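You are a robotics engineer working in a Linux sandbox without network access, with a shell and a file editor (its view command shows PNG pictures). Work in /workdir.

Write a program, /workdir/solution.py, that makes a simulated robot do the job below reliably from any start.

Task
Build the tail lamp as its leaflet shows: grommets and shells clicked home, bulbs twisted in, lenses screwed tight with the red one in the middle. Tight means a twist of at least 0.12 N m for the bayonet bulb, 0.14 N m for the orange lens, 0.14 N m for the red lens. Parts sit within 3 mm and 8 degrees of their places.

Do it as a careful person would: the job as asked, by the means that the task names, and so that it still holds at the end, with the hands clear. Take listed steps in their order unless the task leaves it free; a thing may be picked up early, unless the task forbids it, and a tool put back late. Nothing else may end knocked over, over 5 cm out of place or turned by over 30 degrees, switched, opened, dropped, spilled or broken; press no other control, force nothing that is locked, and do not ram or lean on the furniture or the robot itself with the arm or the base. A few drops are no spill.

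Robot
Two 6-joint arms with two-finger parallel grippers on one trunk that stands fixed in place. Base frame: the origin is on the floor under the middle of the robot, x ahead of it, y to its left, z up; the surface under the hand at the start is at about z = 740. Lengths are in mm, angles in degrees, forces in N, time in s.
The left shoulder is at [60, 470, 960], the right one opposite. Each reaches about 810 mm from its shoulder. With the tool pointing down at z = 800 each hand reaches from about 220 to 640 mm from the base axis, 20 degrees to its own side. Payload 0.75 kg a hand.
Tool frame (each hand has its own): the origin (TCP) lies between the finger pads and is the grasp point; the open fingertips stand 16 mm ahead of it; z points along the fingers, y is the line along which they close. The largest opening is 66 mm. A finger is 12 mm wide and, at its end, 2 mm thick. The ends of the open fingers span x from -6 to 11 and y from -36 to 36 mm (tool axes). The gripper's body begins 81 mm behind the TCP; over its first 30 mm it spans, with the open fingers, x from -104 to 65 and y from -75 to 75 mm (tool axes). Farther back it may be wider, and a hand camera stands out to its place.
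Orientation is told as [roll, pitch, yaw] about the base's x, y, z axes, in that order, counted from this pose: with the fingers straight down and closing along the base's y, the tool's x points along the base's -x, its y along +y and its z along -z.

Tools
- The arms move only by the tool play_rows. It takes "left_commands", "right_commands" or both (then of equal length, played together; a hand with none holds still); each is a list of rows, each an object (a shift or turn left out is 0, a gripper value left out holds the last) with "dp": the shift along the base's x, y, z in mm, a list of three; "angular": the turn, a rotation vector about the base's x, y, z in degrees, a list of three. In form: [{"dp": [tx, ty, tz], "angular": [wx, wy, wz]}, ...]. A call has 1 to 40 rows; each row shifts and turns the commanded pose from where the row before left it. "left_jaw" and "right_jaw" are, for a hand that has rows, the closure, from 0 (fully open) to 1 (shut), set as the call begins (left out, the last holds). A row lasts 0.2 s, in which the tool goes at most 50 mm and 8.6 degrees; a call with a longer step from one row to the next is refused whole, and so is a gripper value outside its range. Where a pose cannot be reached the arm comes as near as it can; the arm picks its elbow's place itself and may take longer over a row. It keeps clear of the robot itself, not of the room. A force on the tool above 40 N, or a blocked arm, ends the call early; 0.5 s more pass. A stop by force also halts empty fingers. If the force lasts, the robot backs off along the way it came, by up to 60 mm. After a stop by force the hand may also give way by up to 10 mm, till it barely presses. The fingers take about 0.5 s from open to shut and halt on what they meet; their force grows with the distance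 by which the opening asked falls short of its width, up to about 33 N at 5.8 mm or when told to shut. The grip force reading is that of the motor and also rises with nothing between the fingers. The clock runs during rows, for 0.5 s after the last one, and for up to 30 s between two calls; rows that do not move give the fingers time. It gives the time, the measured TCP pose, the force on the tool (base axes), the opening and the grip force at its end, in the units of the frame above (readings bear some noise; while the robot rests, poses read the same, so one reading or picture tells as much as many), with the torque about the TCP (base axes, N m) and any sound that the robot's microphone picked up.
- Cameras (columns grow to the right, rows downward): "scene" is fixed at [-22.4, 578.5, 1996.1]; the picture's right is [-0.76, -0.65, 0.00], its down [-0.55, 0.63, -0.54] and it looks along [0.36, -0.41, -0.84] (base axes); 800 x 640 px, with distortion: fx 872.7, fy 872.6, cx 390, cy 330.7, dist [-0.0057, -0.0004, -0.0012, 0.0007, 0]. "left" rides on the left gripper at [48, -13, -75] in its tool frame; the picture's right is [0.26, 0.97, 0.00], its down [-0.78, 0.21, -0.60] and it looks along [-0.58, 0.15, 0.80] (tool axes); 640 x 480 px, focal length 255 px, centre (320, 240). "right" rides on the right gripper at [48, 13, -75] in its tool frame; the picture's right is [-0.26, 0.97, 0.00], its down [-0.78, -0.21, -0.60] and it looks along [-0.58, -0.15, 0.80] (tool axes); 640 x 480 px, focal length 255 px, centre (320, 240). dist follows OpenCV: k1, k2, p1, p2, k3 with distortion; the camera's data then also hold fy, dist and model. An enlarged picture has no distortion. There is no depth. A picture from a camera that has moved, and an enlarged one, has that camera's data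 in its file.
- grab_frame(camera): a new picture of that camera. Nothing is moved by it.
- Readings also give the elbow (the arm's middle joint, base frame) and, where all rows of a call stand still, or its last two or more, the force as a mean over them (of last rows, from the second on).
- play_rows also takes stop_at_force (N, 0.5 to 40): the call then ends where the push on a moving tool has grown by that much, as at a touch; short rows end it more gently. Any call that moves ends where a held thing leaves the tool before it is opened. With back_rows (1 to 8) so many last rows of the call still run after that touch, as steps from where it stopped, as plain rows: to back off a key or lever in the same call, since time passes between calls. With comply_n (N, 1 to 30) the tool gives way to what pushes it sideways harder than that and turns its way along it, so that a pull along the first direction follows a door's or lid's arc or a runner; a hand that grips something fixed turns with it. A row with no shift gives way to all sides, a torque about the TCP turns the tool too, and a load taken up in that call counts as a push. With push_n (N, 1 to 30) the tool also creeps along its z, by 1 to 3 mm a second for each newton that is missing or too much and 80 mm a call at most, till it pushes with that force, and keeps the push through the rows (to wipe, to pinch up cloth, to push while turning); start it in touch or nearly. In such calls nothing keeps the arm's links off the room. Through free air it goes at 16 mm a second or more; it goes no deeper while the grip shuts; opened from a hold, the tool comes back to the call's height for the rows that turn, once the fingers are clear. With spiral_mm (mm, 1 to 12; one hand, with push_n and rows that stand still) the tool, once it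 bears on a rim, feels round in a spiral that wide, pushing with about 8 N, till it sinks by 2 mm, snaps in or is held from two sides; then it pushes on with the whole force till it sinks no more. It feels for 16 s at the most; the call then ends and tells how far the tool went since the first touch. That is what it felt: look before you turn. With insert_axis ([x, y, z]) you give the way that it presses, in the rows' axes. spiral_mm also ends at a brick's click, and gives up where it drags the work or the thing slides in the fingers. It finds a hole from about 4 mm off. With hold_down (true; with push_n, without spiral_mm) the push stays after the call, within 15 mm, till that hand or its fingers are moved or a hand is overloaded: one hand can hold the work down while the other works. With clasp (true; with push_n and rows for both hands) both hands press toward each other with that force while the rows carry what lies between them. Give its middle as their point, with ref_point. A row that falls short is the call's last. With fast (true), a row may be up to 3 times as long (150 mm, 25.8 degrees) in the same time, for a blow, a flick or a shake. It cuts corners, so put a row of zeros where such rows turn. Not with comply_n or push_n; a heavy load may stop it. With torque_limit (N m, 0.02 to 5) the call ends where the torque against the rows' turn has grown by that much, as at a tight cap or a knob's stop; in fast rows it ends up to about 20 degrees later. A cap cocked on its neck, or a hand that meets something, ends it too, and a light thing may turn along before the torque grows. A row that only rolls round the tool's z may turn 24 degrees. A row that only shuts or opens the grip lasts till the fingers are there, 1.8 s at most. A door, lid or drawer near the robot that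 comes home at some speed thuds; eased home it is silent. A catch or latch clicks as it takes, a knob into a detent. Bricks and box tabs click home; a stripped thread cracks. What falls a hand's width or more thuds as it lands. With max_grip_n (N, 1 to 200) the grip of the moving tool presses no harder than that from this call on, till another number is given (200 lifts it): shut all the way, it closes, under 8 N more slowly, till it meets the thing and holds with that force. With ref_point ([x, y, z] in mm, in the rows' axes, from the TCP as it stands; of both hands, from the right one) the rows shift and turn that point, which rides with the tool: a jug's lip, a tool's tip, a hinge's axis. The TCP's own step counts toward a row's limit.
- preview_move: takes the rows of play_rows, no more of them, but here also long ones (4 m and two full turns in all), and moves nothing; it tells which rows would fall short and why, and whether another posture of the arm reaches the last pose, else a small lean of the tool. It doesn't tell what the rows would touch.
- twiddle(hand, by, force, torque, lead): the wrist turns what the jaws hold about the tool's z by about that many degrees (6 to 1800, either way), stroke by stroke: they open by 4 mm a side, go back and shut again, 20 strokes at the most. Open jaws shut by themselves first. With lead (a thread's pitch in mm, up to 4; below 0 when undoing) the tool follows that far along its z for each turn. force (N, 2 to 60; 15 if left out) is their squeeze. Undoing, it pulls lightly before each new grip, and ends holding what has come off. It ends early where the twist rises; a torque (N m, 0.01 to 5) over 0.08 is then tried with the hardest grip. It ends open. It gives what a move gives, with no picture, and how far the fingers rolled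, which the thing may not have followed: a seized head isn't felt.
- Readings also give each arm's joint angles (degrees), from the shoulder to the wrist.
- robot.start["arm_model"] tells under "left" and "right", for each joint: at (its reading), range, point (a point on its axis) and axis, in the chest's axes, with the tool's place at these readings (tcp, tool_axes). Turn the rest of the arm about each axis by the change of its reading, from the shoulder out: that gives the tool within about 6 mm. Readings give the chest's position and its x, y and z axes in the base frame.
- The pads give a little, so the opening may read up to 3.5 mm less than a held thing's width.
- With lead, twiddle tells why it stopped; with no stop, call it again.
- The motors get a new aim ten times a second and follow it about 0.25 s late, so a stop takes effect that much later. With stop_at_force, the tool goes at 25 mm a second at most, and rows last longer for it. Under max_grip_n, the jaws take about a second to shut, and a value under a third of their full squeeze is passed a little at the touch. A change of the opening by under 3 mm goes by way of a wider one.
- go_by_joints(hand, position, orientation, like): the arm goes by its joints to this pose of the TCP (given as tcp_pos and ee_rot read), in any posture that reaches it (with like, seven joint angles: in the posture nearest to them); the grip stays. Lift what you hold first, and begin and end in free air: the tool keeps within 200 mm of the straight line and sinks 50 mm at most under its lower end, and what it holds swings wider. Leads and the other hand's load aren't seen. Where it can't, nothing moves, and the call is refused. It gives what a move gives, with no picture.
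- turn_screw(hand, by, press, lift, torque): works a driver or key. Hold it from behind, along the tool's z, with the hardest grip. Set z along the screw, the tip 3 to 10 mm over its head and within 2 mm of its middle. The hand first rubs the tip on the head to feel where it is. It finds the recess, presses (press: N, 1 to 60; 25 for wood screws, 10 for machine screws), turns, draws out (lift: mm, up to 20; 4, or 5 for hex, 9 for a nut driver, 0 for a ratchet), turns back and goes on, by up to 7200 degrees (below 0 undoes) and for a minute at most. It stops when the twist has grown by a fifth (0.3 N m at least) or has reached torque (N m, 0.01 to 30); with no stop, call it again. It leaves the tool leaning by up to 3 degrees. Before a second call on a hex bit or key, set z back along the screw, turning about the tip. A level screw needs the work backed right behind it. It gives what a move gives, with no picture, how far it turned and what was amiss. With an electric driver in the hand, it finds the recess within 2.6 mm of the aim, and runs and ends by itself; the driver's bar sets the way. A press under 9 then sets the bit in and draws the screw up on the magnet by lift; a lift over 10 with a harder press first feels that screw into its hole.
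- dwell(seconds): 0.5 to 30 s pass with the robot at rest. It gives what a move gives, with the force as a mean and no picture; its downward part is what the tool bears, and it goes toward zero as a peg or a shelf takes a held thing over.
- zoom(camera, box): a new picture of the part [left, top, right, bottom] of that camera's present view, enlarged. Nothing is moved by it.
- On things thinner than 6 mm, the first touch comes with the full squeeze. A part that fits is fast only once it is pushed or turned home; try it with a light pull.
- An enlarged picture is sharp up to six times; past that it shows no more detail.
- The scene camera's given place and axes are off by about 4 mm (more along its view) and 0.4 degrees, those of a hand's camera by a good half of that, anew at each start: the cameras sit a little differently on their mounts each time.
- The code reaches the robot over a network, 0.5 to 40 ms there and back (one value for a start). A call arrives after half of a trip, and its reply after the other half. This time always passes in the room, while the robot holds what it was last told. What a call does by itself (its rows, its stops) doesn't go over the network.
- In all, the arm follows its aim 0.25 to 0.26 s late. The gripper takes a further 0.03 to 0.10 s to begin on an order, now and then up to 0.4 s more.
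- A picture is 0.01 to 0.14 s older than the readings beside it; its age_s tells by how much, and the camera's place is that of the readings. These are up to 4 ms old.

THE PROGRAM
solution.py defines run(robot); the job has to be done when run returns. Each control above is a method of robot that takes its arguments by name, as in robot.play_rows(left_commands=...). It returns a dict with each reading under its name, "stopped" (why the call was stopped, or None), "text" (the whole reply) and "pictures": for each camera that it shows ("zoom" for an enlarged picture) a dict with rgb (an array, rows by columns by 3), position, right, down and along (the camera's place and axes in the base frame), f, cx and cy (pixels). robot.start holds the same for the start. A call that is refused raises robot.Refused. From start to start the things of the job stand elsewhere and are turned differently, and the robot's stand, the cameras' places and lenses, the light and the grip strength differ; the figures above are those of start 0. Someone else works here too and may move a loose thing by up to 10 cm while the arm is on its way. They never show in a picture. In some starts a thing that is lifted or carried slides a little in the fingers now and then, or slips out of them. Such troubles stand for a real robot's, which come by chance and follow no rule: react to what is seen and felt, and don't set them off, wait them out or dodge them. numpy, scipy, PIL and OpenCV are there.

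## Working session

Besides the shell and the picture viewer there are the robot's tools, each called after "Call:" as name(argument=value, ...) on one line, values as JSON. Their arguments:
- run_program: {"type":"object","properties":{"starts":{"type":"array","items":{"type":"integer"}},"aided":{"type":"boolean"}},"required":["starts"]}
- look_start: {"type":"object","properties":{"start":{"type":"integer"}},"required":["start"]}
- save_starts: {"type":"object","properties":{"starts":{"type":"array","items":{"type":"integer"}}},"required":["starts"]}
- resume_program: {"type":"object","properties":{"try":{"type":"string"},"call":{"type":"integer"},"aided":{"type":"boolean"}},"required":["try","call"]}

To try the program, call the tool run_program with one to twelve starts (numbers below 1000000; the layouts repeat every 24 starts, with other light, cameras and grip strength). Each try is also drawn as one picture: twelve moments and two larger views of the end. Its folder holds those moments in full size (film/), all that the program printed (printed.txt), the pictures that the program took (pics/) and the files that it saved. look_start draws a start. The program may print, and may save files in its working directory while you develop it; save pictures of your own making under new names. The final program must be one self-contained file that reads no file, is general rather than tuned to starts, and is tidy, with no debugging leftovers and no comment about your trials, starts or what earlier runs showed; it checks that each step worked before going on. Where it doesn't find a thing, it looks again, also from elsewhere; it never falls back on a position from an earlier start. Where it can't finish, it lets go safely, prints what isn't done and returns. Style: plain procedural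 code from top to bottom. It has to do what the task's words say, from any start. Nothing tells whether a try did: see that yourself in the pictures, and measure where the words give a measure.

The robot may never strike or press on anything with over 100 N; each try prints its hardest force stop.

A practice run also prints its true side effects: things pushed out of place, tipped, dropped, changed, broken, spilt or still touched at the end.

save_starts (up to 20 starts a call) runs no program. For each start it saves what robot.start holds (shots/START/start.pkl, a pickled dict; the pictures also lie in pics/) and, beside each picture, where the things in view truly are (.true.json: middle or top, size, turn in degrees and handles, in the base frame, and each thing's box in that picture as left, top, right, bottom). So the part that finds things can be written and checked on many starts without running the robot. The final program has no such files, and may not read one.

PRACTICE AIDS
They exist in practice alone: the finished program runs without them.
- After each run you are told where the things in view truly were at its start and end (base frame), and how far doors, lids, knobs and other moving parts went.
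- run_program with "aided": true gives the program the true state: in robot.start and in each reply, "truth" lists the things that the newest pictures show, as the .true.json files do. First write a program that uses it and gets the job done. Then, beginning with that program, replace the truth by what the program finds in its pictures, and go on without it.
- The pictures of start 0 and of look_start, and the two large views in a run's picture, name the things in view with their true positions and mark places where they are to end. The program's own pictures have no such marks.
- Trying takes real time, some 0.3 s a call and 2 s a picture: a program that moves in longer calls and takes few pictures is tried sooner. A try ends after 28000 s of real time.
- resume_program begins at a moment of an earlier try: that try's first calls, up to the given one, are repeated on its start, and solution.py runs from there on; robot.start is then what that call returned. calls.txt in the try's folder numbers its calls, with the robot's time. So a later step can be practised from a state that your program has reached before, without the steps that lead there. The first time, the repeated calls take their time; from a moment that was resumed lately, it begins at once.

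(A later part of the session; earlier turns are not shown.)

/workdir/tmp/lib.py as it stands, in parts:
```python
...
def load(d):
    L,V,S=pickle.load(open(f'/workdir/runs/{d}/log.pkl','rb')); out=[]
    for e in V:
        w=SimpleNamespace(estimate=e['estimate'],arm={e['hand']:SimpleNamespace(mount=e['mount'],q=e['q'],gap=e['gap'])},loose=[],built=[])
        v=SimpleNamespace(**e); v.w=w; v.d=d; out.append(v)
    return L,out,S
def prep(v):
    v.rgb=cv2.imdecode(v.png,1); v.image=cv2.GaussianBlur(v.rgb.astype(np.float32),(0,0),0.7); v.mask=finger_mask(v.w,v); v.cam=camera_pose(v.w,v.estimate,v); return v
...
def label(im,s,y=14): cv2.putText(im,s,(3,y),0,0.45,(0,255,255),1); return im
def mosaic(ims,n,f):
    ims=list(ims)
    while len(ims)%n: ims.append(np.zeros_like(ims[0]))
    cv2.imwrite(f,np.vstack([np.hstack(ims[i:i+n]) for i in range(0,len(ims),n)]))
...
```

Call:
run_program(starts=[42,25,29,34,35,36,37,38,40,41,44,46], aided=true)

```text
start 42: the program ran to its end; ended at 1475 s after 1012 calls; force stops 0; side effects: none; picture: runs/030_start42/film.png
truly, at the start (base frame, mm): coil spring middle [342.0, 301.0, 755.0], turned -58.0 degrees; brown rivet disc middle [391.0, 331.0, 759.0], turned -58.0 degrees; chrome reflector middle [462.0, -152.0, 747.0], turned -116.0 degrees; coil spring middle [373.0, 250.0, 755.0], turned 12.0 degrees; brown rivet disc middle [423.0, 280.0, 759.0], turned -33.0 degrees; chrome reflector middle [572.0, -179.0, 747.0], turned -122.0 degrees; coil spring middle [405.0, 199.0, 755.0], turned 82.0 degrees; brown rivet disc middle [454.0, 229.0, 759.0], turned -8.0 degrees; chrome reflector middle [650.0, -256.0, 747.0], turned -78.0 degrees; holder shell middle [441.0, 362.0, 767.0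], turned -58.0 degrees; bayonet bulb middle [398.0, -222.0, 762.0], turned -72.0 degrees; orange lens middle [757.0, -206.0, 774.0], turned -77.0 degrees; holder shell middle [472.0, 311.0, 767.0], turned -58.0 degrees; bayonet bulb middle [412.0, -265.0, 762.0], turned -72.0 degrees; red lens middle [656.0, -179.0, 774.0], turned -110.0 degrees; holder shell middle [504.0, 260.0, 767.0], turned -58.0 degrees
truly, at the end (base frame, mm): chrome reflector middle [494.0, 25.0, 800.0], turned -147.0 degrees; chrome reflector middle [495.0, 107.0, 800.0], turned -139.0 degrees; chrome reflector middle [495.0, -57.0, 800.0], turned -74.0 degrees; holder shell middle [495.0, 107.0, 786.0], turned -83.0 degrees; orange lens middle [495.0, -57.0, 800.0], turned -85.0 degrees; holder shell middle [495.0, 25.0, 786.0], turned -54.0 degrees; bayonet bulb middle [495.0, 25.0, 809.0], turned -178.0 degrees; red lens middle [495.0, 25.0, 800.0], turned -84.0 degrees; bayonet bulb middle [495.0, 107.0, 809.0], turned -139.0 degrees; orange lens middle [495.0, 107.0, 800.0], turned -17.0 degrees; mounting grommet middle [495.0, 161.0, 768.0], turned 45.0 degrees; mounting grommet middle [495.0, -111.0, 768.0], turned -43.0 degrees; parts board middle [423.0, 282.0, 750.0], turned -58.0 degrees; bulb rest middle [430.0, -306.0, 748.0], turned -71.0 degrees
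The tail lamp is built.

start 25: the program ran to its end; ended at 618 s after 430 calls; force stops 0; side effects: none; picture: runs/030_start25/film.png
truly, at the start (base frame, mm): coil spring middle [338.0, 288.0, 755.0], turned -57.0 degrees; brown rivet disc middle [386.0, 320.0, 759.0], turned -57.0 degrees; chrome reflector middle [546.0, -145.0, 747.0], turned -91.0 degrees; coil spring middle [370.0, 238.0, 755.0], turned 13.0 degrees; brown rivet disc middle [419.0, 269.0, 759.0], turned -32.0 degrees; chrome reflector middle [520.0, -268.0, 747.0], turned -75.0 degrees; coil spring middle [403.0, 187.0, 755.0], turned 83.0 degrees; brown rivet disc middle [452.0, 219.0, 759.0], turned -7.0 degrees; chrome reflector middle [503.0, -382.0, 747.0], turned -60.0 degrees; holder shell middle [435.0, 351.0, 767.0], turned -57.0 degrees; bayonet bulb middle [420.0, -227.0, 762.0], turned -88.0 degrees; orange lens middle [732.0, -186.0, 774.0], turned -85.0 degrees; holder shell middle [468.0, 301.0, 767.0], turned -57.0 degrees; bayonet bulb middle [422.0, -272.0, 762.0], turned -88.0 degrees; red lens middle [618.0, -197.0, 774.0], turned -97.0 degrees; holder shell middle [500.0, 251.0, 767.0], turned -57.0 degrees
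truly, at the end (base frame, mm): coil spring middle [352.0, 278.0, 755.0], turned -55.0 degrees; brown rivet disc middle [399.0, 311.0, 759.0], turned -55.0 degrees; chrome reflector middle [546.0, -145.0, 747.0], turned -91.0 degrees; coil spring middle [495.0, -57.0, 777.0], turned -48.0 degrees; brown rivet disc middle [433.0, 262.0, 759.0], turned -30.0 degrees; chrome reflector middle [520.0, -268.0, 747.0], turned -75.0 degrees; coil spring middle [495.0, 25.0, 777.0], turned 76.0 degrees; brown rivet disc middle [468.0, 213.0, 759.0], turned -5.0 degrees; chrome reflector middle [503.0, -382.0, 747.0], turned -60.0 degrees; holder shell middle [447.0, 344.0, 767.0], turned -55.0 degrees; bayonet bulb middle [420.0, -224.0, 762.0], turned -81.0 degrees; orange lens middle [732.0, -186.0, 774.0], turned -85.0 degrees; holder shell middle [481.0, 295.0, 767.0], turned -55.0 degrees; bayonet bulb middle [423.0, -269.0, 762.0], turned -83.0 degrees; red lens middle [618.0, -197.0, 774.0], turned -97.0 degrees; holder shell middle [515.0, 246.0, 767.0], turned -55.0 degrees
Stopped: no spring could be picked up
Not done: put in the left spring
Not done: put in the right rivet disc
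Not done: put in the middle rivet disc
Not done: put in the left rivet disc
Not done: put in the right shell
Not done: click home the right shell
Not done: put in the middle shell
Not done: click home the middle shell
Not done: put in the left shell
Not done: click home the left shell
Not done: put in the left reflector
Not done: put in the middle reflector
Not done: put in the right reflector
Not done: put in the left bulb
Not done: put in the middle bulb
Not done: put in the right bulb
Not done: tighten the left bulb
Not done: tighten the middle bulb
Not done: tighten the right bulb
Not done: put in the left orange lens
Not done: put in the middle red lens
Not done: put in the right orange lens
Not done: tighten the right orange lens
Not done: tighten the middle red lens
Not done: tighten the left orange lens

start 29: the program ran to its end; ended at 1514 s after 1058 calls; force stops 0; side effects: none; picture: runs/030_start29/film.png
truly, at the start (base frame, mm): coil spring middle [403.0, 346.0, 755.0], turned -65.0 degrees; brown rivet disc middle [455.0, 370.0, 759.0], turned -65.0 degrees; chrome reflector middle [603.0, -144.0, 747.0], turned -93.0 degrees; coil spring middle [428.0, 292.0, 755.0], turned 5.0 degrees; brown rivet disc middle [480.0, 316.0, 759.0], turned -40.0 degrees; chrome reflector middle [581.0, -277.0, 747.0], turned -109.0 degrees; coil spring middle [453.0, 237.0, 755.0], turned 75.0 degrees; brown rivet disc middle [505.0, 261.0, 759.0], turned -15.0 degrees; chrome reflector middle [493.0, -313.0, 747.0], turned -55.0 degrees; holder shell middle [508.0, 394.0, 767.0], turned -65.0 degrees; bayonet bulb middle [393.0, -62.0, 762.0], turned -73.0 degrees; orange lens middle [682.0, -261.0, 774.0], turned -82.0 degrees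; holder shell middle [533.0, 340.0, 767.0], turned -65.0 degrees; bayonet bulb middle [407.0, -105.0, 762.0], turned -73.0 degrees; red lens middle [683.0, -145.0, 774.0], turned -108.0 degrees; holder shell middle [558.0, 285.0, 767.0], turned -65.0 degrees
truly, at the end (base frame, mm): chrome reflector middle [495.0, 25.0, 800.0], turned -86.0 degrees; chrome reflector middle [495.0, 107.0, 800.0], turned -36.0 degrees; chrome reflector middle [494.0, -57.0, 800.0], turned -31.0 degrees; holder shell middle [495.0, 107.0, 786.0], turned -87.0 degrees; bayonet bulb middle [495.0, 107.0, 809.0], turned -127.0 degrees; orange lens middle [495.0, 107.0, 800.0], turned -19.0 degrees; holder shell middle [495.0, 25.0, 786.0], turned -76.0 degrees; bayonet bulb middle [495.0, 25.0, 809.0], turned -147.0 degrees; red lens middle [495.0, 25.0, 800.0], turned -71.0 degrees; holder shell middle [495.0, -57.0, 786.0], turned -61.0 degrees; bayonet bulb middle [495.0, -57.0, 809.0], turned -143.0 degrees; orange lens middle [495.0, -57.0, 800.0], turned -77.0 degrees; mounting grommet middle [495.0, 161.0, 768.0], turned -81.0 degrees; mounting grommet middle [495.0, -111.0, 768.0], turned -100.0 degrees; parts board middle [480.0, 316.0, 750.0], turned -65.0 degrees; bulb rest middle [420.0, -144.0, 748.0], turned -73.0 degrees
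The tail lamp is built.

start 34: the program ran to its end; ended at 1534 s after 1074 calls; force stops 0; side effects: none; picture: runs/030_start34/film.png
truly, at the start (base frame, mm): coil spring middle [404.0, 345.0, 755.0], turned -61.0 degrees; brown rivet disc middle [455.0, 373.0, 759.0], turned -61.0 degrees; chrome reflector middle [533.0, -167.0, 747.0], turned -89.0 degrees; coil spring middle [433.0, 292.0, 755.0], turned 9.0 degrees; brown rivet disc middle [484.0, 320.0, 759.0], turned -36.0 degrees; chrome reflector middle [532.0, -248.0, 747.0], turned -75.0 degrees; coil spring middle [462.0, 240.0, 755.0], turned 79.0 degrees; brown rivet disc middle [513.0, 268.0, 759.0], turned -11.0 degrees; chrome reflector middle [469.0, -346.0, 747.0], turned -78.0 degrees; holder shell middle [505.0, 401.0, 767.0], turned -61.0 degrees; bayonet bulb middle [350.0, -128.0, 762.0], turned -55.0 degrees; orange lens middle [654.0, -237.0, 774.0], turned -85.0 degrees; holder shell middle [534.0, 348.0, 767.0], turned -61.0 degrees; bayonet bulb middle [376.0, -165.0, 762.0], turned -55.0 degrees; red lens middle [608.0, -154.0, 774.0], turned -85.0 degrees; holder shell middle [564.0, 296.0, 767.0], turned -61.0 degrees
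truly, at the end (base frame, mm): chrome reflector middle [494.0, -57.0, 800.0], turned -94.0 degrees; chrome reflector middle [494.0, 25.0, 800.0], turned -13.0 degrees; chrome reflector middle [495.0, 106.0, 800.0], turned 3.0 degrees; holder shell middle [495.0, 25.0, 786.0], turned -97.0 degrees; bayonet bulb middle [495.0, 107.0, 809.0], turned -100.0 degrees; orange lens middle [495.0, -57.0, 800.0], turned -57.0 degrees; holder shell middle [495.0, 107.0, 786.0], turned -87.0 degrees; bayonet bulb middle [495.0, 25.0, 809.0], turned -66.0 degrees; red lens middle [495.0, 25.0, 800.0], turned -81.0 degrees; holder shell middle [495.0, -57.0, 786.0], turned -54.0 degrees; bayonet bulb middle [495.0, -57.0, 809.0], turned -141.0 degrees; orange lens middle [495.0, 107.0, 800.0], turned -72.0 degrees; mounting grommet middle [495.0, 161.0, 768.0], turned 40.0 degrees; mounting grommet middle [495.0, -111.0, 768.0], turned -40.0 degrees; parts board middle [482.0, 320.0, 750.0], turned -61.0 degrees; bulb rest middle [406.0, -201.0, 748.0], turned -54.0 degrees
The tail lamp is built.

start 35: the program ran to its end; ended at 1541 s after 1052 calls; force stops 0; side effects: none; picture: runs/030_start35/film.png
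truly, at the start (base frame, mm): coil spring middle [335.0, 382.0, 755.0], turned -69.0 degrees; brown rivet disc middle [389.0, 403.0, 759.0], turned -69.0 degrees; chrome reflector middle [497.0, -209.0, 747.0], turned -86.0 degrees; coil spring middle [357.0, 326.0, 755.0], turned 1.0 degrees; brown rivet disc middle [411.0, 347.0, 759.0], turned -44.0 degrees; chrome reflector middle [499.0, -279.0, 747.0], turned -83.0 degrees; coil spring middle [379.0, 270.0, 755.0], turned 71.0 degrees; brown rivet disc middle [433.0, 291.0, 759.0], turned -19.0 degrees; chrome reflector middle [488.0, -370.0, 747.0], turned -88.0 degrees; holder shell middle [443.0, 424.0, 767.0], turned -69.0 degrees; bayonet bulb middle [358.0, -182.0, 762.0], turned -75.0 degrees; orange lens middle [669.0, -247.0, 774.0], turned -92.0 degrees; holder shell middle [465.0, 368.0, 767.0], turned -69.0 degrees; bayonet bulb middle [370.0, -226.0, 762.0], turned -75.0 degrees; red lens middle [615.0, -134.0, 774.0], turned -82.0 degrees; holder shell middle [487.0, 312.0, 767.0], turned -69.0 degrees
truly, at the end (base frame, mm): chrome reflector middle [495.0, 26.0, 800.0], turned -125.0 degrees; chrome reflector middle [495.0, -57.0, 800.0], turned -62.0 degrees; chrome reflector middle [495.0, 107.0, 800.0], turned -9.0 degrees; holder shell middle [495.0, 107.0, 786.0], turned -102.0 degrees; bayonet bulb middle [495.0, 25.0, 809.0], turned 157.0 degrees; orange lens middle [495.0, -57.0, 800.0], turned -62.0 degrees; holder shell middle [495.0, 25.0, 786.0], turned -88.0 degrees; red lens middle [495.0, 25.0, 800.0], turned -62.0 degrees; holder shell middle [495.0, -57.0, 786.0], turned -49.0 degrees; bayonet bulb middle [495.0, 107.0, 809.0], turned -166.0 degrees; orange lens middle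 [495.0, 107.0, 800.0], turned -10.0 degrees; mounting grommet middle [495.0, 161.0, 768.0], turned -79.0 degrees; mounting grommet middle [495.0, -111.0, 768.0], turned -53.0 degrees; parts board middle [412.0, 346.0, 750.0], turned -69.0 degrees; bulb rest middle [390.0, -267.0, 748.0], turned -75.0 degrees
The tail lamp is built.

start 36: the program ran to its end; ended at 1614 s after 1083 calls; force stops 0; side effects: none; picture: runs/030_start36/film.png
truly, at the start (base frame, mm): coil spring middle [342.0, 311.0, 755.0], turned -79.0 degrees; brown rivet disc middle [399.0, 322.0, 759.0], turned -79.0 degrees; chrome reflector middle [578.0, -144.0, 747.0], turned -90.0 degrees; coil spring middle [354.0, 252.0, 755.0], turned -9.0 degrees; brown rivet disc middle [411.0, 263.0, 759.0], turned -54.0 degrees; chrome reflector middle [537.0, -286.0, 747.0], turned -96.0 degrees; coil spring middle [366.0, 193.0, 755.0], turned 61.0 degrees; brown rivet disc middle [422.0, 204.0, 759.0], turned -29.0 degrees; chrome reflector middle [477.0, -375.0, 747.0], turned -51.0 degrees; holder shell middle [456.0, 334.0, 767.0], turned -79.0 degrees; bayonet bulb middle [389.0, -91.0, 762.0], turned -63.0 degrees; orange lens middle [713.0, -211.0, 774.0], turned -103.0 degrees; holder shell middle [467.0, 275.0, 767.0], turned -79.0 degrees; bayonet bulb middle [409.0, -131.0, 762.0], turned -63.0 degrees; red lens middle [610.0, -219.0, 774.0], turned -85.0 degrees; holder shell middle [479.0, 216.0, 767.0], turned -79.0 degrees
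truly, at the end (base frame, mm): chrome reflector middle [495.0, -58.0, 800.0], turned -29.0 degrees; chrome reflector middle [496.0, 25.0, 800.0], turned -20.0 degrees; chrome reflector middle [494.0, 107.0, 800.0], turned -30.0 degrees; holder shell middle [495.0, 107.0, 786.0], turned -95.0 degrees; bayonet bulb middle [495.0, 107.0, 809.0], turned -109.0 degrees; orange lens middle [495.0, -57.0, 800.0], turned -48.0 degrees; holder shell middle [495.0, 25.0, 786.0], turned -80.0 degrees; bayonet bulb middle [495.0, 25.0, 809.0], turned -139.0 degrees; red lens middle [495.0, 25.0, 800.0], turned -61.0 degrees; holder shell middle [495.0, -57.0, 786.0], turned -50.0 degrees; bayonet bulb middle [495.0, -57.0, 809.0], turned -134.0 degrees; orange lens middle [495.0, 107.0, 800.0], turned 15.0 degrees; mounting grommet middle [495.0, 161.0, 768.0], turned -79.0 degrees; mounting grommet middle [495.0, -111.0, 768.0], turned -60.0 degrees; parts board middle [411.0, 266.0, 750.0], turned -79.0 degrees; bulb rest middle [429.0, -169.0, 748.0], turned -63.0 degrees
The tail lamp is built.

start 37: the program ran to its end; ended at 1005 s after 528 calls; force stops 0; side effects: none; picture: runs/030_start37/film.png
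truly, at the start (base frame, mm): coil spring middle [373.0, 340.0, 755.0], turned -56.0 degrees; brown rivet disc middle [421.0, 372.0, 759.0], turned -56.0 degrees; chrome reflector middle [468.0, -215.0, 747.0], turned -98.0 degrees; coil spring middle [406.0, 290.0, 755.0], turned 14.0 degrees; brown rivet disc middle [454.0, 323.0, 759.0], turned -31.0 degrees; chrome reflector middle [460.0, -284.0, 747.0], turned -92.0 degrees; coil spring middle [440.0, 240.0, 755.0], turned 84.0 degrees; brown rivet disc middle [488.0, 273.0, 759.0], turned -6.0 degrees; chrome reflector middle [536.0, -347.0, 747.0], turned -51.0 degrees; holder shell middle [469.0, 405.0, 767.0], turned -56.0 degrees; bayonet bulb middle [379.0, -84.0, 762.0], turned -127.0 degrees; orange lens middle [614.0, -250.0, 774.0], turned -111.0 degrees; holder shell middle [502.0, 355.0, 767.0], turned -56.0 degrees; bayonet bulb middle [352.0, -120.0, 762.0], turned -127.0 degrees; red lens middle [625.0, -110.0, 774.0], turned -89.0 degrees; holder shell middle [536.0, 305.0, 767.0], turned -56.0 degrees
truly, at the end (base frame, mm): coil spring middle [373.0, 340.0, 755.0], turned -56.0 degrees; chrome reflector middle [468.0, -215.0, 747.0], turned -98.0 degrees; brown rivet disc middle [454.0, 323.0, 759.0], turned -31.0 degrees; chrome reflector middle [460.0, -284.0, 747.0], turned -92.0 degrees; coil spring middle [440.0, 240.0, 755.0], turned 84.0 degrees; brown rivet disc middle [488.0, 273.0, 759.0], turned -6.0 degrees; chrome reflector middle [536.0, -347.0, 747.0], turned -51.0 degrees; holder shell middle [469.0, 405.0, 767.0], turned -56.0 degrees; bayonet bulb middle [382.0, -82.0, 762.0], turned -126.0 degrees; orange lens middle [614.0, -250.0, 774.0], turned -111.0 degrees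; holder shell middle [502.0, 355.0, 767.0], turned -56.0 degrees; bayonet bulb middle [355.0, -118.0, 762.0], turned -126.0 degrees; red lens middle [625.0, -110.0, 774.0], turned -89.0 degrees; holder shell middle [536.0, 305.0, 767.0], turned -56.0 degrees; bayonet bulb middle [329.0, -154.0, 762.0], turned -126.0 degrees; orange lens middle [711.0, -310.0, 774.0], turned -90.0 degrees
Stopped: no grommet was found
Not done: put in the left grommet
Not done: click home the left grommet
Not done: put in the right spring
Not done: put in the middle spring
Not done: put in the left spring
Not done: put in the right rivet disc
Not done: put in the middle rivet disc
Not done: put in the left rivet disc
Not done: put in the right shell
Not done: click home the right shell
Not done: put in the middle shell
Not done: click home the middle shell
Not done: put in the left shell
Not done: click home the left shell
Not done: put in the left reflector
Not done: put in the middle reflector
Not done: put in the right reflector
Not done: put in the left bulb
Not done: put in the middle bulb
Not done: put in the right bulb
Not done: tighten the left bulb
Not done: tighten the middle bulb
Not done: tighten the right bulb
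Not done: put in the left orange lens
Not done: put in the middle red lens
Not done: put in the right orange lens
Not done: tighten the right orange lens
Not done: tighten the middle red lens
Not done: tighten the left orange lens

start 38: the program ran to its end; ended at 1515 s after 1068 calls; force stops 0; side effects: none; picture: runs/030_start38/film.png
truly, at the start (base frame, mm): coil spring middle [516.0, 344.0, 755.0], turned -75.0 degrees; brown rivet disc middle [572.0, 360.0, 759.0], turned -75.0 degrees; chrome reflector middle [533.0, -193.0, 747.0], turned -71.0 degrees; coil spring middle [532.0, 286.0, 755.0], turned -5.0 degrees; brown rivet disc middle [588.0, 302.0, 759.0], turned -50.0 degrees; chrome reflector middle [525.0, -277.0, 747.0], turned -118.0 degrees; coil spring middle [548.0, 229.0, 755.0], turned 65.0 degrees; brown rivet disc middle [604.0, 244.0, 759.0], turned -25.0 degrees; chrome reflector middle [626.0, -254.0, 747.0], turned -90.0 degrees; holder shell middle [628.0, 375.0, 767.0], turned -75.0 degrees; bayonet bulb middle [445.0, -169.0, 762.0], turned -111.0 degrees; orange lens middle [698.0, -246.0, 774.0], turned -106.0 degrees; holder shell middle [644.0, 317.0, 767.0], turned -75.0 degrees; bayonet bulb middle [429.0, -211.0, 762.0], turned -111.0 degrees; red lens middle [645.0, -94.0, 774.0], turned -120.0 degrees; holder shell middle [660.0, 259.0, 767.0], turned -75.0 degrees
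truly, at the end (base frame, mm): chrome reflector middle [495.0, 26.0, 800.0], turned -22.0 degrees; chrome reflector middle [495.0, -57.0, 800.0], turned -96.0 degrees; chrome reflector middle [494.0, 107.0, 800.0], turned -8.0 degrees; holder shell middle [495.0, 25.0, 786.0], turned -107.0 degrees; bayonet bulb middle [495.0, 25.0, 809.0], turned 140.0 degrees; orange lens middle [495.0, 107.0, 800.0], turned -32.0 degrees; red lens middle [495.0, 25.0, 800.0], turned -96.0 degrees; holder shell middle [495.0, 107.0, 786.0], turned -95.0 degrees; bayonet bulb middle [495.0, 107.0, 809.0], turned -123.0 degrees; orange lens middle [495.0, -57.0, 800.0], turned -88.0 degrees; mounting grommet middle [495.0, 161.0, 768.0], turned -70.0 degrees; mounting grommet middle [495.0, -111.0, 768.0], turned -101.0 degrees; bulb rest middle [416.0, -252.0, 748.0], turned -111.0 degrees; parts board middle [588.0, 302.0, 750.0], turned -74.0 degrees
The tail lamp is built.

start 40: the program ran to its end; ended at 1488 s after 1045 calls; force stops 0; side effects: none; picture: runs/030_start40/film.png
truly, at the start (base frame, mm): coil spring middle [488.0, 352.0, 755.0], turned -100.0 degrees; brown rivet disc middle [545.0, 342.0, 759.0], turned -100.0 degrees; chrome reflector middle [614.0, -66.0, 747.0], turned -112.0 degrees; coil spring middle [478.0, 293.0, 755.0], turned -30.0 degrees; brown rivet disc middle [535.0, 283.0, 759.0], turned -75.0 degrees; chrome reflector middle [513.0, -251.0, 747.0], turned -108.0 degrees; coil spring middle [467.0, 234.0, 755.0], turned 40.0 degrees; brown rivet disc middle [524.0, 224.0, 759.0], turned -50.0 degrees; chrome reflector middle [501.0, -399.0, 747.0], turned -97.0 degrees; holder shell middle [602.0, 332.0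, 767.0], turned -100.0 degrees; bayonet bulb middle [411.0, -207.0, 762.0], turned -115.0 degrees; orange lens middle [629.0, -263.0, 774.0], turned -83.0 degrees; holder shell middle [592.0, 273.0, 767.0], turned -100.0 degrees; bayonet bulb middle [392.0, -247.0, 762.0], turned -115.0 degrees; red lens middle [621.0, -146.0, 774.0], turned -85.0 degrees; holder shell middle [582.0, 214.0, 767.0], turned -100.0 degrees
truly, at the end (base frame, mm): chrome reflector middle [495.0, -57.0, 800.0], turned -153.0 degrees; chrome reflector middle [494.0, 25.0, 800.0], turned -44.0 degrees; chrome reflector middle [494.0, 107.0, 800.0], turned -92.0 degrees; holder shell middle [495.0, 25.0, 786.0], turned -131.0 degrees; bayonet bulb middle [495.0, -57.0, 809.0], turned -177.0 degrees; orange lens middle [495.0, 107.0, 800.0], turned -5.0 degrees; holder shell middle [495.0, 107.0, 786.0], turned -118.0 degrees; bayonet bulb middle [495.0, 25.0, 809.0], turned 128.0 degrees; red lens middle [495.0, 25.0, 800.0], turned -72.0 degrees; holder shell middle [495.0, -57.0, 786.0], turned -163.0 degrees; bayonet bulb middle [495.0, 107.0, 809.0], turned 166.0 degrees; orange lens middle [495.0, -57.0, 800.0], turned -39.0 degrees; mounting grommet middle [495.0, -111.0, 768.0], turned -106.0 degrees; mounting grommet middle [495.0, 161.0, 768.0], turned -50.0 degrees; bulb rest middle [378.0, -288.0, 748.0], turned -115.0 degrees; parts board middle [536.0, 283.0, 750.0], turned -99.0 degrees
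The tail lamp is built.

start 41: the program ran to its end; ended at 1468 s after 1043 calls; force stops 0; side effects: none; picture: runs/030_start41/film.png
truly, at the start (base frame, mm): coil spring middle [346.0, 361.0, 755.0], turned -58.0 degrees; brown rivet disc middle [396.0, 391.0, 759.0], turned -58.0 degrees; chrome reflector middle [517.0, -191.0, 747.0], turned -88.0 degrees; coil spring middle [378.0, 310.0, 755.0], turned 12.0 degrees; brown rivet disc middle [427.0, 341.0, 759.0], turned -33.0 degrees; chrome reflector middle [565.0, -285.0, 747.0], turned -104.0 degrees; coil spring middle [410.0, 259.0, 755.0], turned 82.0 degrees; brown rivet disc middle [459.0, 290.0, 759.0], turned -8.0 degrees; chrome reflector middle [496.0, -268.0, 747.0], turned -71.0 degrees; holder shell middle [445.0, 422.0, 767.0], turned -58.0 degrees; bayonet bulb middle [422.0, -154.0, 762.0], turned -102.0 degrees; orange lens middle [705.0, -239.0, 774.0], turned -71.0 degrees; holder shell middle [477.0, 371.0, 767.0], turned -58.0 degrees; bayonet bulb middle [412.0, -198.0, 762.0], turned -102.0 degrees; red lens middle [630.0, -132.0, 774.0], turned -57.0 degrees; holder shell middle [508.0, 321.0, 767.0], turned -58.0 degrees
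truly, at the end (base frame, mm): chrome reflector middle [495.0, 107.0, 800.0], turned -115.0 degrees; chrome reflector middle [495.0, 25.0, 800.0], turned -35.0 degrees; chrome reflector middle [495.0, -57.0, 800.0], turned -52.0 degrees; bayonet bulb middle [495.0, 25.0, 809.0], turned 142.0 degrees; orange lens middle [495.0, -57.0, 800.0], turned -22.0 degrees; holder shell middle [495.0, 107.0, 786.0], turned -85.0 degrees; red lens middle [495.0, 25.0, 800.0], turned -39.0 degrees; holder shell middle [495.0, 25.0, 786.0], turned -75.0 degrees; bayonet bulb middle [495.0, 107.0, 809.0], turned 150.0 degrees; orange lens middle [495.0, 107.0, 800.0], turned -8.0 degrees; mounting grommet middle [495.0, 161.0, 768.0], turned -72.0 degrees; mounting grommet middle [495.0, -111.0, 768.0], turned -103.0 degrees; parts board middle [427.0, 341.0, 750.0], turned -58.0 degrees; bulb rest middle [407.0, -236.0, 748.0], turned -102.0 degrees
The tail lamp is built.

start 44: the program ran to its end; ended at 1517 s after 1038 calls; force stops 0; side effects: none; picture: runs/030_start44/film.png
truly, at the start (base frame, mm): coil spring middle [393.0, 407.0, 755.0], turned -118.0 degrees; brown rivet disc middle [445.0, 381.0, 759.0], turned -118.0 degrees; chrome reflector middle [524.0, -145.0, 747.0], turned -93.0 degrees; coil spring middle [366.0, 354.0, 755.0], turned -48.0 degrees; brown rivet disc middle [417.0, 327.0, 759.0], turned -93.0 degrees; chrome reflector middle [633.0, -248.0, 747.0], turned -85.0 degrees; coil spring middle [338.0, 301.0, 755.0], turned 22.0 degrees; brown rivet disc middle [389.0, 274.0, 759.0], turned -68.0 degrees; chrome reflector middle [557.0, -340.0, 747.0], turned -85.0 degrees; holder shell middle [496.0, 354.0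, 767.0], turned -118.0 degrees; bayonet bulb middle [373.0, -111.0, 762.0], turned -89.0 degrees; orange lens middle [708.0, -251.0, 774.0], turned -100.0 degrees; holder shell middle [469.0, 301.0, 767.0], turned -118.0 degrees; bayonet bulb middle [374.0, -156.0, 762.0], turned -89.0 degrees; red lens middle [633.0, -162.0, 774.0], turned -68.0 degrees; holder shell middle [441.0, 247.0, 767.0], turned -118.0 degrees
truly, at the end (base frame, mm): chrome reflector middle [495.0, -57.0, 800.0], turned -8.0 degrees; chrome reflector middle [494.0, 25.0, 800.0], turned -66.0 degrees; chrome reflector middle [495.0, 107.0, 800.0], turned -77.0 degrees; holder shell middle [495.0, 107.0, 786.0], turned -143.0 degrees; bayonet bulb middle [495.0, 107.0, 809.0], turned -141.0 degrees; orange lens middle [495.0, -57.0, 800.0], turned -74.0 degrees; holder shell middle [495.0, 25.0, 786.0], turned 178.0 degrees; bayonet bulb middle [495.0, 25.0, 809.0], turned 150.0 degrees; red lens middle [495.0, 25.0, 800.0], turned -58.0 degrees; holder shell middle [495.0, -57.0, 786.0], turned 172.0 degrees; bayonet bulb middle [495.0, -57.0, 809.0], turned -155.0 degrees; orange lens middle [495.0, 107.0, 800.0], turned -90.0 degrees; mounting grommet middle [495.0, 161.0, 768.0], turned -71.0 degrees; mounting grommet middle [495.0, -111.0, 768.0], turned -100.0 degrees; parts board middle [418.0, 328.0, 750.0], turned -118.0 degrees; bulb rest middle [376.0, -199.0, 748.0], turned -87.0 degrees
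The tail lamp is built.

start 46: the program ran to its end; ended at 992 s after 515 calls; force stops 0; side effects: none; picture: runs/030_start46/film.png
truly, at the start (base frame, mm): coil spring middle [469.0, 394.0, 755.0], turned -94.0 degrees; brown rivet disc middle [527.0, 390.0, 759.0], turned -94.0 degrees; chrome reflector middle [539.0, -208.0, 747.0], turned -90.0 degrees; coil spring middle [464.0, 335.0, 755.0], turned -24.0 degrees; brown rivet disc middle [522.0, 330.0, 759.0], turned -69.0 degrees; chrome reflector middle [471.0, -213.0, 747.0], turned -110.0 degrees; coil spring middle [460.0, 275.0, 755.0], turned 46.0 degrees; brown rivet disc middle [518.0, 270.0, 759.0], turned -44.0 degrees; chrome reflector middle [553.0, -290.0, 747.0], turned -119.0 degrees; holder shell middle [585.0, 385.0, 767.0], turned -94.0 degrees; bayonet bulb middle [310.0, -82.0, 762.0], turned -65.0 degrees; orange lens middle [675.0, -258.0, 774.0], turned -70.0 degrees; holder shell middle [580.0, 326.0, 767.0], turned -94.0 degrees; bayonet bulb middle [330.0, -122.0, 762.0], turned -65.0 degrees; red lens middle [611.0, -168.0, 774.0], turned -83.0 degrees; holder shell middle [575.0, 266.0, 767.0], turned -94.0 degrees
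truly, at the end (base frame, mm): coil spring middle [469.0, 394.0, 755.0], turned -94.0 degrees; brown rivet disc middle [527.0, 390.0, 759.0], turned -94.0 degrees; chrome reflector middle [539.0, -208.0, 747.0], turned -90.0 degrees; coil spring middle [464.0, 335.0, 755.0], turned -24.0 degrees; brown rivet disc middle [522.0, 330.0, 759.0], turned -69.0 degrees; chrome reflector middle [471.0, -213.0, 747.0], turned -110.0 degrees; coil spring middle [460.0, 275.0, 755.0], turned 46.0 degrees; brown rivet disc middle [518.0, 270.0, 759.0], turned -44.0 degrees; chrome reflector middle [553.0, -290.0, 747.0], turned -119.0 degrees; holder shell middle [585.0, 385.0, 767.0], turned -94.0 degrees; bayonet bulb middle [311.0, -79.0, 762.0], turned -64.0 degrees; orange lens middle [675.0, -258.0, 774.0], turned -70.0 degrees; holder shell middle [580.0, 326.0, 767.0], turned -94.0 degrees; bayonet bulb middle [330.0, -119.0, 762.0], turned -64.0 degrees; red lens middle [611.0, -168.0, 774.0], turned -83.0 degrees; holder shell middle [575.0, 266.0, 767.0], turned -94.0 degrees
Stopped: no grommet was found
Not done: put in the left grommet
Not done: click home the left grommet
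Not done: put in the right spring
Not done: put in the middle spring
Not done: put in the left spring
Not done: put in the right rivet disc
Not done: put in the middle rivet disc
Not done: put in the left rivet disc
Not done: put in the right shell
Not done: click home the right shell
Not done: put in the middle shell
Not done: click home the middle shell
Not done: put in the left shell
Not done: click home the left shell
Not done: put in the left reflector
Not done: put in the middle reflector
Not done: put in the right reflector
Not done: put in the left bulb
Not done: put in the middle bulb
Not done: put in the right bulb
Not done: tighten the left bulb
Not done: tighten the middle bulb
Not done: tighten the right bulb
Not done: put in the left orange lens
Not done: put in the middle red lens
Not done: put in the right orange lens
Not done: tighten the right orange lens
Not done: tighten the middle red lens
Not done: tighten the left orange lens
```

```bash
cd /workdir; for d in runs/030_*; do echo "== $d $(tail -1 $d/notes.txt | cut -c1-60)"; grep -E "TROUBLE|STOPPED|LOST|HEARD" $d/notes.txt | grep -v "HEARD snap" | cut -c1-260 | head -6; done; for s in 37 46; do echo; echo == $s; awk '/STEP 0/{f=1} f{print} /LOST/{exit}' runs/030_start$s/notes.txt | cut -c1-170 | grep -v push; done; echo == 25;  sed -n '/STEP 6/,$p' runs/030_start25/notes.txt | cut -c1-170 | head -14
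```

```text
== runs/030_start25 [429 615s] TROUBLE no spring could be picked up
[51 91s] HEARD pop
[150 213s] TROUBLE the spring is not in its place
[156 220s] LOST ['spring'] [493.1 -59.4 802.1] [('coil spring', [338.0, 288.0, 755.0], 0, -57.0), ('coil spring', [495.0, -57.0, 777.0], 0, -48.0), ('coil spring', [403.0, 187.0, 755.0], 0, 83.0)]
[159 223s] LOST ['spring'] [493.1 -59.4 802.1] [('coil spring', [338.0, 288.0, 755.0], 0, -57.0), ('coil spring', [495.0, -57.0, 777.0], 0, -48.0), ('coil spring', [403.0, 187.0, 755.0], 0, 83.0)]
[273 405s] TROUBLE no spring could be picked up
[325 475s] TROUBLE no spring could be picked up
== runs/030_start29 [1057 1509s] ALL DONE
[428 538s] HEARD pop
[622 788s] HEARD pop
== runs/030_start34 [1073 1529s] ALL DONE
[657 852s] HEARD pop
[699 887s] TROUBLE a shell came loose under the lens
== runs/030_start35 [1051 1536s] ALL DONE
[422 541s] TROUBLE the reflector is not in its place
[428 547s] LOST ['reflector'] [492.8 107.4 823.1] [('chrome reflector', [497.0, -209.0, 747.0], 0, -86.0), ('chrome reflector', [499.0, -279.0, 747.0], 0, -83.0), ('chrome reflector', [495.0, 107.0, 800.0], 0, -9.0)]
[431 551s] LOST ['reflector'] [492.8 107.4 823.1] [('chrome reflector', [497.0, -209.0, 747.0], 0, -86.0), ('chrome reflector', [499.0, -279.0, 747.0], 0, -83.0), ('chrome reflector', [495.0, 107.0, 800.0], 0, -9.0)]
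== runs/030_start36 [1082 1609s] ALL DONE
[409 535s] HEARD pop
[474 621s] HEARD pop
== runs/030_start37 [527 1000s] TROUBLE no grommet was found
[126 195s] TROUBLE the grommet is not in its place
[132 203s] LOST ['grommet'] [511.2 152.4 847.9] []
[135 207s] LOST ['grommet'] [511.2 152.4 847.9] []
[259 469s] TROUBLE no grommet was found
[265 475s] LOST ['grommet'] [ 622.  -487.5  929.2] []
[268 479s] LOST ['grommet'] [ 622.  -487.5  929.2] []
== runs/030_start38 [1067 1510s] ALL DONE
[439 548s] HEARD pop
== runs/030_start40 [1044 1484s] ALL DONE
== runs/030_start41 [1042 1464s] ALL DONE
== runs/030_start42 [1011 1470s] ALL DONE
[397 519s] HEARD pop
== runs/030_start44 [1037 1513s] ALL DONE
== runs/030_start46 [514 987s] TROUBLE no grommet was found
[113 181s] TROUBLE the grommet is not in its place
[119 188s] LOST ['grommet'] [499.5 154.5 799.5] []
[122 192s] LOST ['grommet'] [499.5 154.5 799.5] []
[246 454s] TROUBLE no grommet was found
[252 460s] LOST ['grommet'] [ 621.3 -489.4  929.3] []
[255 463s] LOST ['grommet'] [ 621.3 -489.4  929.3] []

== 37
[45 94s] ==== STEP 0 put_in grommet -136.0
[47 98s] locate grommet right tilt 2 2 [ 298.4 -190.8  749.8] [ 0.9  2.1 -0.2] merit 1.92 
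[52 104s] at part True [0.  0.2 1.1] 0.5
[53 106s] shut 20.7 [-0.4  0.2  1. ] -0.2
[56 112s] plate 0.95 tilt 2 q [39.7 52.2 54.3 -0.9 71.4  2.7]
[57 112s] held grommet near [ 0.7 -0.4  0.1 -0.   0. ] 0.001 1.44 far [-0.1 -0.2  1.6 -0.   0. ] -0.014 1.43
[64 118s]   sink [ 0.2 -0.3  2.9] 1.6 20.7
[65 119s]   sink [0.3 0.1 2. ] 1.7 20.7
[66 120s]   sink [0.9 1.1 1.2] 2.5 20.7
[67 121s]   sink [0.7 0.9 0.3] 1.7 20.7
[70 124s] seated? grommet [ 0.  -0.6 -0. ] merit 1.63 
[70 124s] ==== STEP 1 click_home grommet -136.0
[78 131s]   sink [ 0.1 -0.9  3. ] 1.2 0.0
[79 132s]   sink [1.7 1.2 2.8] 0.6 0.0
[80 133s]   sink [1.  0.7 1.6] 2.4 0.0
[81 134s]   sink [-0.  -0.3  1.6] 4.3 0.0
[82 135s] HEARD snap
[83 137s] ==== STEP 2 put_in grommet 136.0
[86 149s] locate grommet left tilt 47 44 [ 276.2 -229.4  748.1] [ 5.  -1.6 -1.9] merit 1.72 
[102 165s] at part True [0.6 0.  4.1] 2.7
[103 167s] shut 20.5 [ 2.9 -7.6 30.8] -2.5
[106 174s] plate 1.00 tilt 47 q [ 47.5  30.2  97.1 -63.5  39.7  94.6]
[107 174s] held grommet near [ 0.1 -0.   0.1 -0.   0. ] 0.009 0.00 far [ -0.7  -0.  -10.7  16.   -0. ] -0.021 0.15
[119 189s]   sink [-0.9 -0.1  5.9] 1.5 20.5
[120 190s]   sink [-1.1  0.9  2.9] 1.4 20.5
[121 190s]   sink [-0.8  0.1  1.3] 0.7 20.5
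[122 191s]   sink [ 0.7 -1.2  1.1] 1.8 20.5
[123 192s]   sink [-1.1  1.2 -1.8] 1.3 20.5
[126 195s] seated? grommet [-2.   3.9 -0. ] merit 0.19 
[126 195s] TROUBLE the grommet is not in its place
[132 203s] LOST ['grommet'] [511.2 152.4 847.9] []

== 46
[39 80s] ==== STEP 0 put_in grommet -136.0
[41 85s] locate grommet right tilt 2 2 [ 368.1 -209.3  749.8] [-0.2  0.6 -0.2] merit 1.87 
[47 92s] at part True [-0.2 -0.3  0.4] 3.0
[48 94s] shut 20.7 [0.  0.9 0.5] -0.2
[51 100s] plate 0.96 tilt 2 q [38.3 51.6 55.7  3.5 70.1 -1.7]
[52 100s] held grommet near [ 3.  -0.2  1.3 -0.  -0. ] -0.009 1.30 far [ 3.3 -0.3  0.9 -0.  -0. ] -0.008 1.38
[55 104s]   sink [ 0.1 -0.5  5.4] 0.9 20.7
[56 105s]   sink [-0.4 -0.8  4.2] 1.8 20.7
[57 106s]   sink [0.4 0.1 1.7] 1.4 20.7
[58 106s]   sink [0.3 0.1 0. ] 0.9 20.7
[61 110s] seated? grommet [ 0.  -0.2  0.3] merit 1.62 
[61 110s] ==== STEP 1 click_home grommet -136.0
[65 114s]   sink [-0.1 -0.   4.4] 0.9 0.3
[66 115s]   sink [-0.4 -0.1  1.5] 2.9 0.3
[67 116s] HEARD snap
[67 116s]   sink [0.  0.3 1.4] 3.2 0.3
[68 116s]   sink [ 0.8  0.7 -0. ] 10.7 0.3
[69 118s] ==== STEP 2 put_in grommet 136.0
[71 122s] locate grommet right tilt 2 2 [ 386.9 -247.9  749.4] [-0.3  3.  -0.6] merit 1.89 
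[76 128s] at part True [-0.2 -0.2  0.5] 3.5
[77 129s] shut 20.3 [1.4 1.1 0.6] -0.1
[80 136s] held grommet near [-0.7 -0.4  0.   0.  -0. ] -0.021 0.22 far [ 4.8 -0.2  1.6 -0.   0. ] -0.018 1.59
[82 139s]   sink [-0.3 -0.8  4.8] 7.5 20.3
[87 153s] locate grommet left tilt 2 2 [369.5  27.1 740.2] [-0.5 -2.9  0.2] merit 1.85 
[93 160s] at part True [0.1 0.8 0.3] 1.2
[94 162s] shut 21.3 [-0.2  0.   0.2] 0.7
[97 168s] plate 0.96 tilt 2 q [35.3 46.2 66.5 -1.1 66.8  2.2]
[98 168s] held grommet near [ 0.7 -0.1 -0.   0.  -0. ] -0.010 1.12 far [ 0.8 -0.1 -0.2  0.  -0. ] -0.008 1.12
[107 176s]   sink [-0.6  0.   2.3] 0.3 21.2
[108 177s]   sink [-0.4 -0.1  1.9] 2.4 21.2
[109 178s]   sink [-0.2 -0.3  1.8] 4.5 21.2
[110 178s]   sink [-0.  -0.5  1.6] 6.2 21.2
[113 181s] seated? grommet [ 1.3 -6.  -1.2] merit 0.88 
[113 181s] TROUBLE the grommet is not in its place
[119 188s] LOST ['grommet'] [499.5 154.5 799.5] []
== 25
[228 342s] ==== STEP 6 put_in spring 82.0
[230 346s] locate spring left tilt 2 2 [340.5 285.3 743.9] [ 1.4 -1.3 -4.1] merit 1.57 TRUE [338.0, 288.0, 755.0] tilt 0
[234 351s] at part False [0.8 0.  3.1] 7.3
[237 355s] locate spring left tilt 2 2 [341.7 285.  741.1] [ 1.2 -0.3  1.1] merit 1.48 TRUE [338.0, 288.0, 755.0] tilt 0
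[241 361s] at part False [ 1.2 -0.2  3.7] 11.1
[244 365s] locate spring left tilt 2 2 [342.5 284.7 739.7] [ 0.8 -0.3 -0.3] merit 1.50 TRUE [338.0, 288.0, 755.0] tilt 0
[247 369s] at part False [ 1.  -0.7  5.1] 6.3
[250 373s] locate spring left tilt 2 2 [341.7 285.  741.4] [-0.9  0.3  1.4] merit 1.49 TRUE [338.0, 288.0, 755.0] tilt 0
[254 378s] at part False [-0.2  1.3  3.3] 12.9
[257 382s] locate spring left tilt 2 2 [342.6 284.9 739.6] [ 0.9 -0.1 -0.4] merit 1.46 TRUE [338.0, 288.0, 755.0] tilt 0
[260 387s] at part False [ 0.1 -0.1  5. ] 9.8
[263 391s] locate spring left tilt 2 2 [342.9 284.6 739.5] [ 0.3 -0.2 -0.5] merit 1.49 TRUE [338.0, 288.0, 755.0] tilt 0
[266 395s] at part False [0.5 0.4 4.9] 9.2
[269 399s] locate spring left tilt 2 2 [343.  284.7 739.3] [ 0.1  0.1 -0.7] merit 1.49 TRUE [339.0, 288.0, 755.0] tilt 0
```

```bash
cd /workdir; cat > tmp/v46.py <<'E'
from lib import *
L,V,S=load('030_start46')
ims=[]
for v in V:
    if v.n in (52,71,80,87,98,113,119,120) or 80<v.n<87 and v.held or 98<v.n<108:
        prep(v); im=cv2.resize(v.rgb[...,::-1],(400,300)); im=(255*(im/255.)**0.6).astype(np.uint8); ims.append(label(im,'%d %s'%(v.n,v.caller[-2:])))
L,V,S=load('030_start37')
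for v in V:
    if v.n in (86,107,126,132):
        prep(v); im=cv2.resize(v.rgb[...,::-1],(400,300)); im=(255*(im/255.)**0.6).astype(np.uint8); ims.append(label(im,'37: %d %s'%(v.n,v.caller[-2:])))
mosaic(ims,4,'v46.png')
for n,name,kw,r in L:
    if 87<=n<=104 and 'left_tcp_pos' in r: print(n,name,kw.get('left_commands'),np.array(r['left_tcp_pos']),r['left_contact_force'],r['left_joint angles'],r['left_elbow'],[ (k,r[k]) for k in r if not k.startswith(('left','right','chest','time'))and r[k]])
E
cd tmp; python3 v46.py | cut -c1-220
```

```text
88 play_rows 12 [ 270.7 -224.8  777.3] [-2.5, 7.9, 2.0] [73.2, 67.4, 0.0, 43.3, -0.6, 22.4, -0.2] [146.7, 185.8, 1018.1] []
89 play_rows 2 [ 270.8 -227.6  779.1] [0.8, -1.7, 0.4] [73.2, 67.5, 0.0, 43.4, -0.1, 21.0, 0.0] [146.7, 185.8, 1018.1] []
90 play_rows 2 [ 269.8 -226.8  776.4] [0.0, 3.3, 0.9] [73.2, 67.6, 0.0, 43.7, 0.8, 20.9, -0.5] [146.9, 183.5, 1020.1] []
91 play_rows 2 [ 270.4 -225.7  773.5] [-1.0, 3.9, 1.9] [73.2, 67.8, 0.0, 43.6, 0.1, 21.2, 0.2] [145.7, 183.6, 1016.6] []
92 play_rows 2 [ 270.4 -225.7  773.4] [-1.5, 3.7, 1.4] [73.2, 67.8, 0.0, 43.6, 0.1, 21.2, 0.2] [145.7, 183.6, 1016.6] []
93 play_rows 2 [ 270.4 -225.7  773.2] [-1.5, 3.4, 1.7] [73.2, 67.8, 0.0, 43.6, 0.1, 21.2, 0.2] [145.7, 183.6, 1016.6] []
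94 play_rows 2 [ 270.4 -225.6  773.1] [-0.9, 4.6, 2.4] [73.2, 67.8, 0.0, 43.6, 0.1, 21.2, 0.2] [145.7, 183.6, 1016.6] []
95 play_rows 2 [ 270.4 -225.7  773.1] [-0.6, 2.9, 2.5] [73.2, 67.8, 0.0, 43.6, 0.1, 21.2, 0.2] [145.7, 183.6, 1016.6] []
96 play_rows 2 [ 270.5 -225.7  773.1] [-1.0, 4.1, 2.2] [73.2, 67.9, 0.0, 43.6, 0.1, 21.2, 0.2] [145.7, 183.6, 1016.6] []
97 play_rows 2 [ 270.5 -225.7  773.1] [-1.4, 3.2, 2.5] [73.2, 67.9, 0.0, 43.6, 0.1, 21.2, 0.2] [145.7, 183.6, 1016.6] []
98 play_rows 2 [ 270.5 -225.8  773.1] [-1.8, 3.0, 1.6] [73.2, 67.9, 0.0, 43.5, 0.1, 21.2, 0.2] [145.7, 183.6, 1016.6] []
99 play_rows 2 [ 270.5 -225.8  773.1] [-0.8, 3.3, 2.5] [73.2, 67.9, 0.0, 43.5, 0.0, 21.2, 0.2] [145.7, 183.6, 1016.6] []
100 play_rows 2 [ 270.5 -225.8  773.1] [-0.4, 2.9, 2.9] [73.2, 67.9, 0.0, 43.5, 0.0, 21.2, 0.2] [145.7, 183.6, 1016.6] []
101 play_rows 2 [ 270.5 -225.9  773.1] [-1.0, 2.8, 2.7] [73.2, 67.9, 0.0, 43.5, 0.0, 21.2, 0.2] [145.7, 183.6, 1016.6] []
102 play_rows 2 [ 270.5 -225.9  773.1] [0.1, 2.6, 2.7] [73.2, 67.9, 0.0, 43.5, 0.0, 21.2, 0.2] [145.7, 183.6, 1016.6] []
103 play_rows 6 [ 272.7 -233.2  799.7] [1.3, -5.2, -2.5] [73.2, 66.4, 0.0, 42.1, -0.1, 22.3, 0.3] [145.0, 182.2, 1024.7] []
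104 play_rows 8 [ 276.8 -234.4  848.2] [0.1, 0.3, -2.8] [73.3, 64.8, 0.0, 34.3, -2.7, 34.8, -2.4] [144.1, 186.4, 1034.7] []
```

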